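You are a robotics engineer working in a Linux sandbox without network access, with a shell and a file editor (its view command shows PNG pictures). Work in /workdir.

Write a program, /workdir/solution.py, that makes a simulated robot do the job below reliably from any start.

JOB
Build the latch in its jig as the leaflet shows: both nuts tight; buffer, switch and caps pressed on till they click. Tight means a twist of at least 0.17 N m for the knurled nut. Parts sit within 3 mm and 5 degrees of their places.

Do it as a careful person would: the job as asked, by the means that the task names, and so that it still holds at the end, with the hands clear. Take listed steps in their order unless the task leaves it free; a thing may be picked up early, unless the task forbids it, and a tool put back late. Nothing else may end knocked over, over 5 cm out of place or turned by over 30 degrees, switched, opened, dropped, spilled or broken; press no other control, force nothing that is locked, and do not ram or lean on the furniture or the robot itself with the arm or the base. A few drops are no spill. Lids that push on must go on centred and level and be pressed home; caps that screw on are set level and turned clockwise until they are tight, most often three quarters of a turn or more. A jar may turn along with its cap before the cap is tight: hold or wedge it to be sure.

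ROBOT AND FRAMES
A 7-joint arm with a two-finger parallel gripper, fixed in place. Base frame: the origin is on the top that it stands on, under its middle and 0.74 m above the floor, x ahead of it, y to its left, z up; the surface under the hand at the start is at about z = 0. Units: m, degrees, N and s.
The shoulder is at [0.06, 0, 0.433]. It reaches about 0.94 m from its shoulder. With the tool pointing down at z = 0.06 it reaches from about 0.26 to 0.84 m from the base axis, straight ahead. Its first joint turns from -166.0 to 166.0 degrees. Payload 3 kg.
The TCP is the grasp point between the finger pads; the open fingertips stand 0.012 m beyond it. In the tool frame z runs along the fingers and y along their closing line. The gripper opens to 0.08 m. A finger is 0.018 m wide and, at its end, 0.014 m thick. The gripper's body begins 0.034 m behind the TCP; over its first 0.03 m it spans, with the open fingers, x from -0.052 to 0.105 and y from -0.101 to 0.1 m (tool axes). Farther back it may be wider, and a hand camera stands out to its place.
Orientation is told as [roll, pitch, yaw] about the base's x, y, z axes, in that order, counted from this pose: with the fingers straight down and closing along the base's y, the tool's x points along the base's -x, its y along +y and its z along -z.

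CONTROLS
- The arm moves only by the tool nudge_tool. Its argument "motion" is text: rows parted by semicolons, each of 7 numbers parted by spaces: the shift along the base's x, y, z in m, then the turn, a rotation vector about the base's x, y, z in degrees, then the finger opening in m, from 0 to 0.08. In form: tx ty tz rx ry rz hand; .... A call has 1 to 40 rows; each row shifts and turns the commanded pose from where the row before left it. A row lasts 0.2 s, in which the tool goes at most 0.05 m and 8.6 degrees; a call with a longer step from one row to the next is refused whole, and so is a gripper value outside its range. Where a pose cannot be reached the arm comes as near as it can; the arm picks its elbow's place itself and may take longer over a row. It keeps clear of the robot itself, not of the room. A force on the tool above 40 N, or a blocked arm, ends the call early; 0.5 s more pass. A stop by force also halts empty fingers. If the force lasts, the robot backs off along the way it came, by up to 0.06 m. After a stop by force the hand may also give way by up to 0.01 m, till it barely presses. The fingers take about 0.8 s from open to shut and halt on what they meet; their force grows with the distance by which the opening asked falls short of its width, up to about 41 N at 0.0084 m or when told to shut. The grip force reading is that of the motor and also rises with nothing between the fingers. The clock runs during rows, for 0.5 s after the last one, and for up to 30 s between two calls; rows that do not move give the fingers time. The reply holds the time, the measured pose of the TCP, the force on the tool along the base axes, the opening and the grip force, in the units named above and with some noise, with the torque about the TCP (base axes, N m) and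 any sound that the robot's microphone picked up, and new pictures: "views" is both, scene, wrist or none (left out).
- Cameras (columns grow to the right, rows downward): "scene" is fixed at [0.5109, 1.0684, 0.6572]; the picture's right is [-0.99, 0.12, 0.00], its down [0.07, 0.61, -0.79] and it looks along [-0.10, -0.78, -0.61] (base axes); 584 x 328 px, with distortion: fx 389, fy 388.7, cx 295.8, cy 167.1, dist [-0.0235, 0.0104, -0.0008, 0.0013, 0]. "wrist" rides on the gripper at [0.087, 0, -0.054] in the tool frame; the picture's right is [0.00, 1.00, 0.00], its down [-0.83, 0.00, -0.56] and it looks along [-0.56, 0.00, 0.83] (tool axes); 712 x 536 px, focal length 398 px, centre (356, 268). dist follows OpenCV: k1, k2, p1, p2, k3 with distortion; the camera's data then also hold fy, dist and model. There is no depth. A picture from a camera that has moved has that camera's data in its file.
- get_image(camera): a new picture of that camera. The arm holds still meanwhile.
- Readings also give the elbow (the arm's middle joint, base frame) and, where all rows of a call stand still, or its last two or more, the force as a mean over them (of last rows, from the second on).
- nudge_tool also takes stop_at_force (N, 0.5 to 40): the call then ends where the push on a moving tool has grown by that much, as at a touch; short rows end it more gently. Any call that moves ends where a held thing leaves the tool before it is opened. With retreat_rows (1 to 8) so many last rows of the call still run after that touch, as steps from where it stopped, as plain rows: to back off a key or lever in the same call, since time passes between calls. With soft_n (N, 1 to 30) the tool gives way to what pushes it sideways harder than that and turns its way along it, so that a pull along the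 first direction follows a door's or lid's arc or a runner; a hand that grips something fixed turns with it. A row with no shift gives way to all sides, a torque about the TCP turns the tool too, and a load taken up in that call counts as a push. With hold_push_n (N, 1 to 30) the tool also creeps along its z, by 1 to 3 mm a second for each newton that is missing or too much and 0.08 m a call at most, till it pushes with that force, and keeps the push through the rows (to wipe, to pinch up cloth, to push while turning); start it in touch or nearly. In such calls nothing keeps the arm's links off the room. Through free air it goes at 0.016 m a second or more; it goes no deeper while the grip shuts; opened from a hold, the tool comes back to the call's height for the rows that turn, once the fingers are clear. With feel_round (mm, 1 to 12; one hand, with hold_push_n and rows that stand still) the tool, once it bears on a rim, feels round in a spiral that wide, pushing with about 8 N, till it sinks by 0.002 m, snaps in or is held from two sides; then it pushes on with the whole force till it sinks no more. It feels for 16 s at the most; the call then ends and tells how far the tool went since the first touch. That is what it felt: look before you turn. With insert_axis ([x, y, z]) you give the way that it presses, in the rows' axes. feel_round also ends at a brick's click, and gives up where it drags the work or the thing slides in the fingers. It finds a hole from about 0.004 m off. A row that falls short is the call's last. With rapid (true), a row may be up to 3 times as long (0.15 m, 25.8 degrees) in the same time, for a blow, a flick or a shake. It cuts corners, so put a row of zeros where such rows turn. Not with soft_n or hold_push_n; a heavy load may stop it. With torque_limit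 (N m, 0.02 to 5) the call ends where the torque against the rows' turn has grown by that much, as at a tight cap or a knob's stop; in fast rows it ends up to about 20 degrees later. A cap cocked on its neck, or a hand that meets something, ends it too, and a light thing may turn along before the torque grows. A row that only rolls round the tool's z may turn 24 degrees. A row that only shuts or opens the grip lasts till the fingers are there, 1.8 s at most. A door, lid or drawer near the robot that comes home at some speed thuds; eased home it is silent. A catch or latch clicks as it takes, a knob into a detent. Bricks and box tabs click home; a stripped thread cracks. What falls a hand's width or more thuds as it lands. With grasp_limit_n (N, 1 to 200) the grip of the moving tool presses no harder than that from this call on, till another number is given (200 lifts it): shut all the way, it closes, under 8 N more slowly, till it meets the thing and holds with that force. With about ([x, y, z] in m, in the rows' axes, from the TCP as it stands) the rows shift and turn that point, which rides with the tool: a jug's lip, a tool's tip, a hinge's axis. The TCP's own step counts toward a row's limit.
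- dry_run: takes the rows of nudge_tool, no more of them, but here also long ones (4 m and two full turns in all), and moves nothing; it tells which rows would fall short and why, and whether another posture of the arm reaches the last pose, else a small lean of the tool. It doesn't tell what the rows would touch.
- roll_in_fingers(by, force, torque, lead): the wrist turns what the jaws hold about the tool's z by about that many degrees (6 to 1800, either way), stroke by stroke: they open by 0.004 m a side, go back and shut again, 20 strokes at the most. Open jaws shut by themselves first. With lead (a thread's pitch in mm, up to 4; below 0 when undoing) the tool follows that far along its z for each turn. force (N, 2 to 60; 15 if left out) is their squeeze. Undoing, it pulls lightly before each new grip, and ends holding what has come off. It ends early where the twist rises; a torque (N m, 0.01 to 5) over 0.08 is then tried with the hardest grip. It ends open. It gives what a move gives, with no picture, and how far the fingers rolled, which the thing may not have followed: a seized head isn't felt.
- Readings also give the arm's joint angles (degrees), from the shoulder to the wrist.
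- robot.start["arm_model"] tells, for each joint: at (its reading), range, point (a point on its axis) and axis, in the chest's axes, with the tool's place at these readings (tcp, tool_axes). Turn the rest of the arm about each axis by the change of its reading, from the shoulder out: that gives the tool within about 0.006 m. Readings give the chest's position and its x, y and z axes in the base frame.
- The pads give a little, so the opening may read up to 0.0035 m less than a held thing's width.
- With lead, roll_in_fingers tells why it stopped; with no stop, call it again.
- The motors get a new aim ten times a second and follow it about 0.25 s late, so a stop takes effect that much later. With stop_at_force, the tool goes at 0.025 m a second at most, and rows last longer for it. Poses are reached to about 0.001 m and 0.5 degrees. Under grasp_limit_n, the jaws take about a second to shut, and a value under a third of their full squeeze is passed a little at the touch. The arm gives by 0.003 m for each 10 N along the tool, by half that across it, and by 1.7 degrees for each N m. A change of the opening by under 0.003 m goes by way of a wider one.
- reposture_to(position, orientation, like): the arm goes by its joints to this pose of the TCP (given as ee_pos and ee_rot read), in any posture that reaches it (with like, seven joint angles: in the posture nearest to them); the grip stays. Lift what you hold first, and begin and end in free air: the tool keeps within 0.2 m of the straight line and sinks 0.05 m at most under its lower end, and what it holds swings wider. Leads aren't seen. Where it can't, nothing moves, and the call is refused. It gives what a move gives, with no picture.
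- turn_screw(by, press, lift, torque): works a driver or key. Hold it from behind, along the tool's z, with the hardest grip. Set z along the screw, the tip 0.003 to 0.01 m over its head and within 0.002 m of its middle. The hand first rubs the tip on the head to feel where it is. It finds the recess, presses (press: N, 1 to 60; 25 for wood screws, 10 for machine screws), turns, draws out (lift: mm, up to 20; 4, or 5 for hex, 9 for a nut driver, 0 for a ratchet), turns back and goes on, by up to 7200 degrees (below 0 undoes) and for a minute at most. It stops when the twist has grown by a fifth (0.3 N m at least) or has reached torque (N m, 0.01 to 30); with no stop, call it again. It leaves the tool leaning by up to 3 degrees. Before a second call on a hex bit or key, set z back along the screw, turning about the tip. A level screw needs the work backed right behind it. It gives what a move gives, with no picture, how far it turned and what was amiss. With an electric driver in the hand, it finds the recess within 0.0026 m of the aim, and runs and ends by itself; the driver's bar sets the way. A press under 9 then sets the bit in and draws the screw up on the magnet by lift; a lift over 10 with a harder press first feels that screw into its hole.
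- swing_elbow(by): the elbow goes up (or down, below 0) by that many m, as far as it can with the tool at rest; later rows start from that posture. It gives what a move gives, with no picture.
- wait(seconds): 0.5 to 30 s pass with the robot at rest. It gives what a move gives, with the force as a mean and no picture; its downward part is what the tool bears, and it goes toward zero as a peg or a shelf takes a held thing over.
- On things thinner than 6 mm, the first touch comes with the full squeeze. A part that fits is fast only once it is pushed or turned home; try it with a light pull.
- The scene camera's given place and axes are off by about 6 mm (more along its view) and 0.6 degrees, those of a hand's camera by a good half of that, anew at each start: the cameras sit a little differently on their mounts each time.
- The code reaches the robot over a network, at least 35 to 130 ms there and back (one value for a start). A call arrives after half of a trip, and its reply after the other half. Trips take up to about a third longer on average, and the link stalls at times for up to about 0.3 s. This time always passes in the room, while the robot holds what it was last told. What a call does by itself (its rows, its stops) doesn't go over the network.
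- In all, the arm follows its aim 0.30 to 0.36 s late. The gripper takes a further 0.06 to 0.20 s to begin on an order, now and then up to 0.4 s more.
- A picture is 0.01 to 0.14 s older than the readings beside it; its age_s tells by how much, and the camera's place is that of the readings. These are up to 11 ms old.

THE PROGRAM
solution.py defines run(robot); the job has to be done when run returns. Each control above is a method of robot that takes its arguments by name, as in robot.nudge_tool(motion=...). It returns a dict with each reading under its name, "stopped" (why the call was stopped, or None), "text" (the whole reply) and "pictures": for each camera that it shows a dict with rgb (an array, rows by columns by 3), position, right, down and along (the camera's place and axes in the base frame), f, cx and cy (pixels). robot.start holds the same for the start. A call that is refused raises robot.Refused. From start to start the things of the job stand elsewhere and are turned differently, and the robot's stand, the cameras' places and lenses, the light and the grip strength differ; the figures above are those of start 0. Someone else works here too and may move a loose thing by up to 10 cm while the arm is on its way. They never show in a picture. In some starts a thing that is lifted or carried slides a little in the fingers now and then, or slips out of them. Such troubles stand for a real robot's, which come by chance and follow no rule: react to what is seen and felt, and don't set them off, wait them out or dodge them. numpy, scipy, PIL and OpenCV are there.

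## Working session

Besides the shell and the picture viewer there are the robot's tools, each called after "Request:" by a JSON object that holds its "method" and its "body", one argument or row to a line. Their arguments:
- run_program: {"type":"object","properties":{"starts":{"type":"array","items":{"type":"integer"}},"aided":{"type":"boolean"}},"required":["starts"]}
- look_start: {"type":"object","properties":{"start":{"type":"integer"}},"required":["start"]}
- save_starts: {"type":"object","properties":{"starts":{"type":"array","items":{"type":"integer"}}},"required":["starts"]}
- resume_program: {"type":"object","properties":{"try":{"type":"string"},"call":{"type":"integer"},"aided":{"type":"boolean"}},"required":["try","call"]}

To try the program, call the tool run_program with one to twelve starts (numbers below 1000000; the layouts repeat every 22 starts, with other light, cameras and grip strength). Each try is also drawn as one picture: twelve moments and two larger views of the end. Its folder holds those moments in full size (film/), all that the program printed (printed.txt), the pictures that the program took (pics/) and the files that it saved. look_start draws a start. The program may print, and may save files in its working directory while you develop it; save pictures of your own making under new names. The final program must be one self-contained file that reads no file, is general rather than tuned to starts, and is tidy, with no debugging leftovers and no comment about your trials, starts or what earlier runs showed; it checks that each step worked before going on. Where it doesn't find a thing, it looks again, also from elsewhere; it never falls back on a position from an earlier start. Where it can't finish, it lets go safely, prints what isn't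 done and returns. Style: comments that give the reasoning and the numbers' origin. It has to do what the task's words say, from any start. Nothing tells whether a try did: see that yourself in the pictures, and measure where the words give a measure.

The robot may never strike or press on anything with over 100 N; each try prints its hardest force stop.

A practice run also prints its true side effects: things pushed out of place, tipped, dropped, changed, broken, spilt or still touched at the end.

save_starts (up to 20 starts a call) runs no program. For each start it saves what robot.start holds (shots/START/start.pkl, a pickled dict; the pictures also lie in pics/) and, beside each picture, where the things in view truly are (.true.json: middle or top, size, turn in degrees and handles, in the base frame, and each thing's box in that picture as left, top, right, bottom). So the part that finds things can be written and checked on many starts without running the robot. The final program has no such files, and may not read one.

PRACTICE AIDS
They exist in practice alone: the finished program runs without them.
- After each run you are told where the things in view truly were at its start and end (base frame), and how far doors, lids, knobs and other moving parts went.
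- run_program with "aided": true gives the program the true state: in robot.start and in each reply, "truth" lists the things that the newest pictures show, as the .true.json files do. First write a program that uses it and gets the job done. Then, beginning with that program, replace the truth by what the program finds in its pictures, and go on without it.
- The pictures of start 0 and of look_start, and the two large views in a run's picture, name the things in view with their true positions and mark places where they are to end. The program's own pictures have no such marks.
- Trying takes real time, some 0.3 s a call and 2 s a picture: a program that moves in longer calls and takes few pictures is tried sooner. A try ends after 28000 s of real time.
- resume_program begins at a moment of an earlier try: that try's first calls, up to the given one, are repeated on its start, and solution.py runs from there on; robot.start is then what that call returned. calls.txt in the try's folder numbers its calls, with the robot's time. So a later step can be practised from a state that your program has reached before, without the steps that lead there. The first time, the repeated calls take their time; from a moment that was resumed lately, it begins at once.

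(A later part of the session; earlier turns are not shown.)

View /workdir/runs/074_start126/film.png

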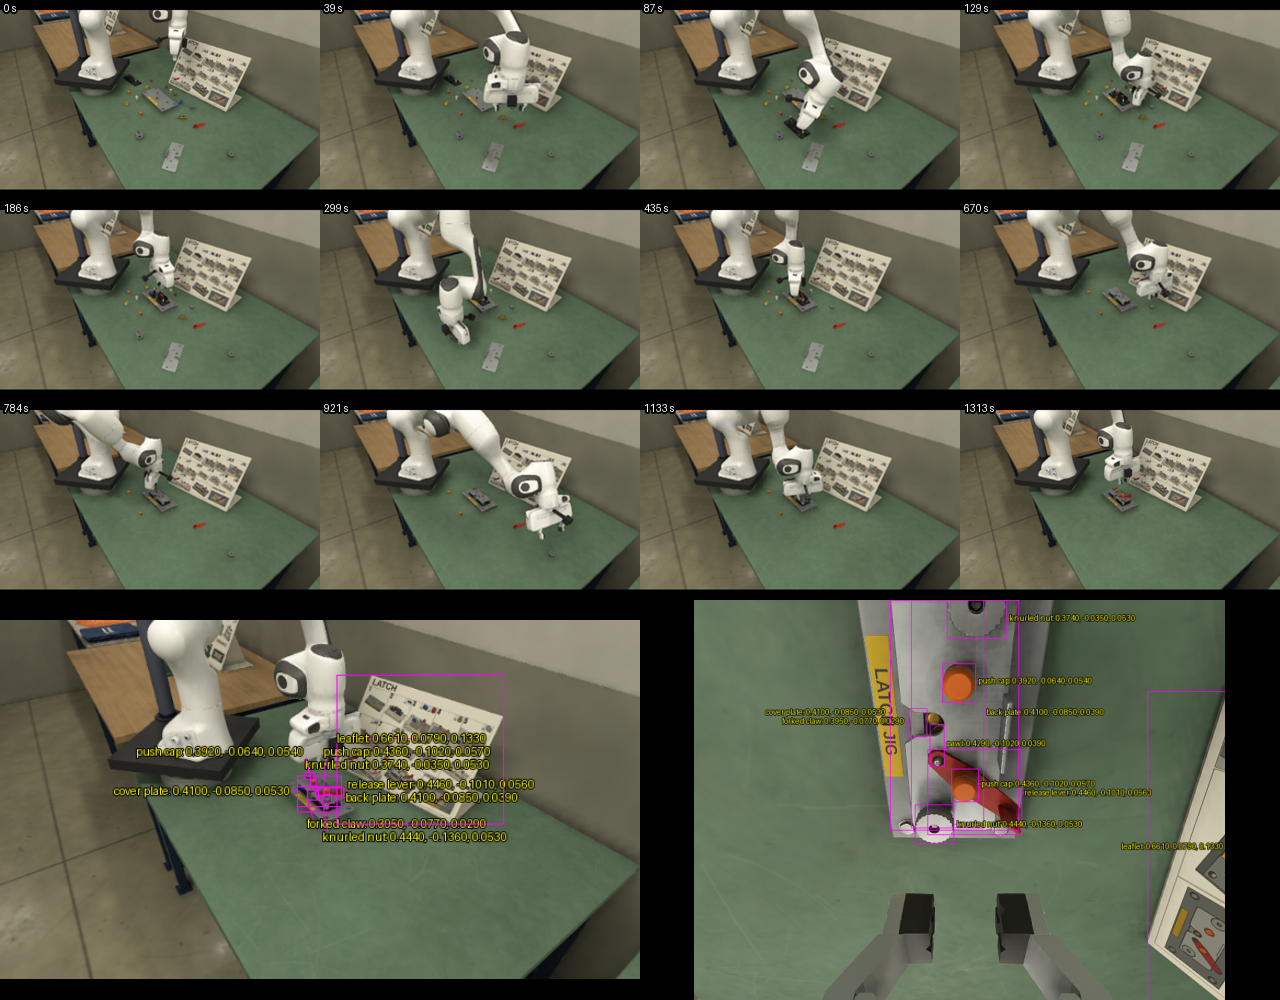

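View /workdir/runs/074_start127/film.png

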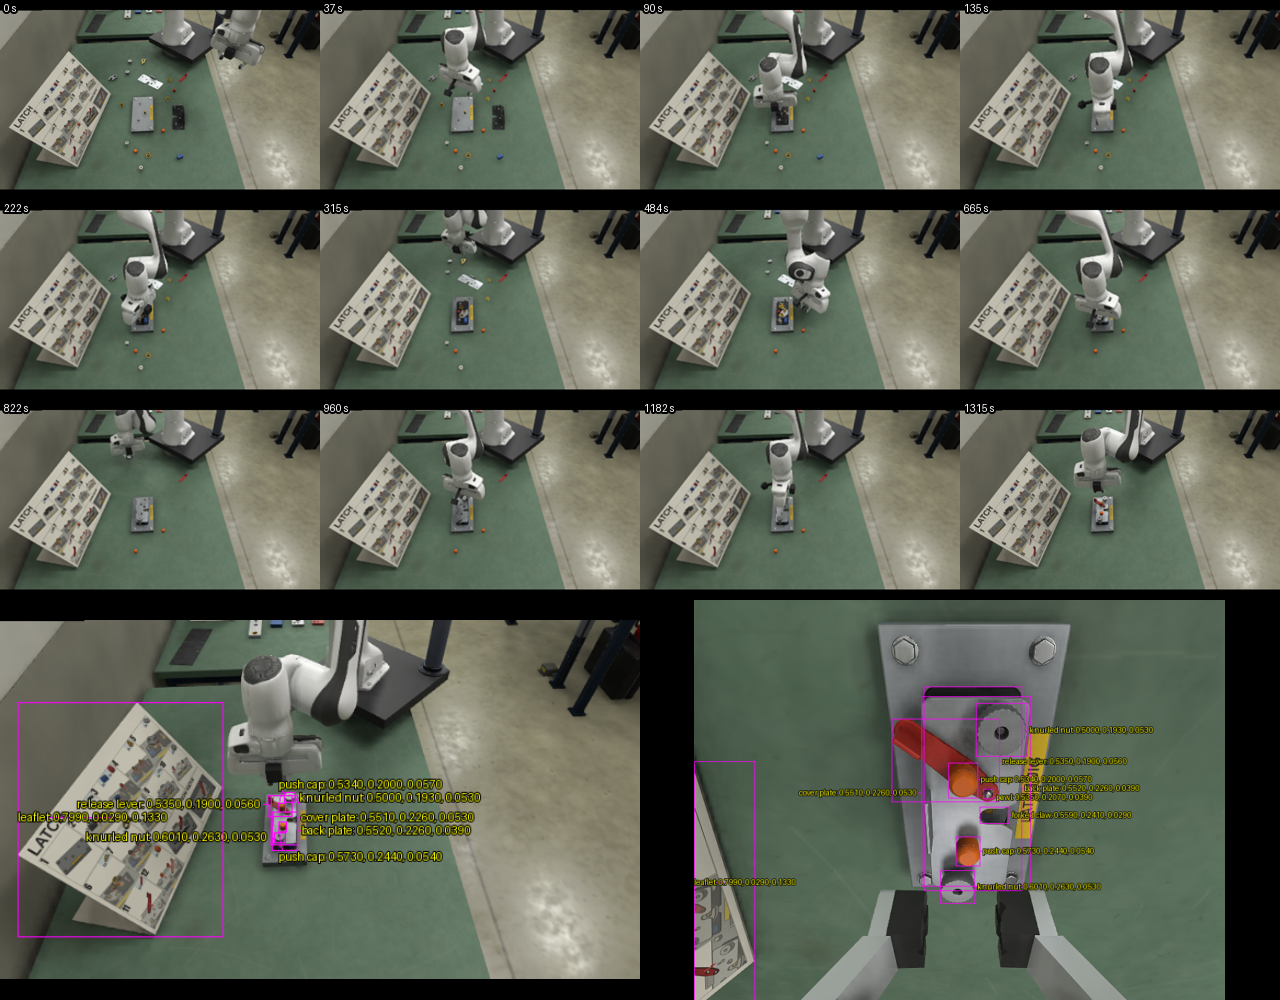

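```bash
cd /workdir; md5sum solution.py runs/074_start130/solution.py; grep -n -E "open\(|pickle|truth|imwrite|[^.]log\(|checkpoint" solution.py; python3 - <<'E'
import glob
# condense the call lists: lengths of the runs of 1-second calls are the tightening passes
for d in sorted(glob.glob('runs/06[89]_start*')+glob.glob('runs/074_start*')):
    rows=[l.split() for l in open(d+'/calls.txt')]
    t=[float(r[1]) for r in rows]; dt=[b-a for a,b in zip([0]+t,t)]
    runs=[];k=0
    for x in dt:
        if 0.85<x<1.15:k+=1
        else:
            if k>5:runs.append(k)
            k=0
    print(d,len(rows),'tightening calls',sum(runs),'others',len(rows)-sum(runs),'long calls',[round(x) for x in dt if x>11])
E
```

```text
838d9ea50e460cd0b69abb5956048859  solution.py
838d9ea50e460cd0b69abb5956048859  runs/074_start130/solution.py
runs/068_start114 488 tightening calls 39 others 449 long calls []
runs/068_start115 587 tightening calls 31 others 556 long calls []
runs/068_start116 534 tightening calls 52 others 482 long calls []
runs/068_start117 586 tightening calls 82 others 504 long calls []
runs/068_start118 487 tightening calls 25 others 462 long calls []
runs/068_start119 564 tightening calls 0 others 564 long calls [12]
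runs/069_start120 687 tightening calls 219 others 468 long calls [16]
runs/069_start121 583 tightening calls 0 others 583 long calls [14, 22, 14, 14]
runs/069_start122 581 tightening calls 90 others 491 long calls [19]
runs/069_start123 630 tightening calls 84 others 546 long calls [12]
runs/069_start124 653 tightening calls 0 others 653 long calls [20, 12, 11, 19]
runs/069_start125 597 tightening calls 93 others 504 long calls [13, 12]
runs/074_start126 678 tightening calls 83 others 595 long calls [19, 13]
runs/074_start127 845 tightening calls 309 others 536 long calls [11]
runs/074_start128 542 tightening calls 36 others 506 long calls []
runs/074_start129 563 tightening calls 0 others 563 long calls [18]
runs/074_start130 587 tightening calls 39 others 548 long calls [18]
```

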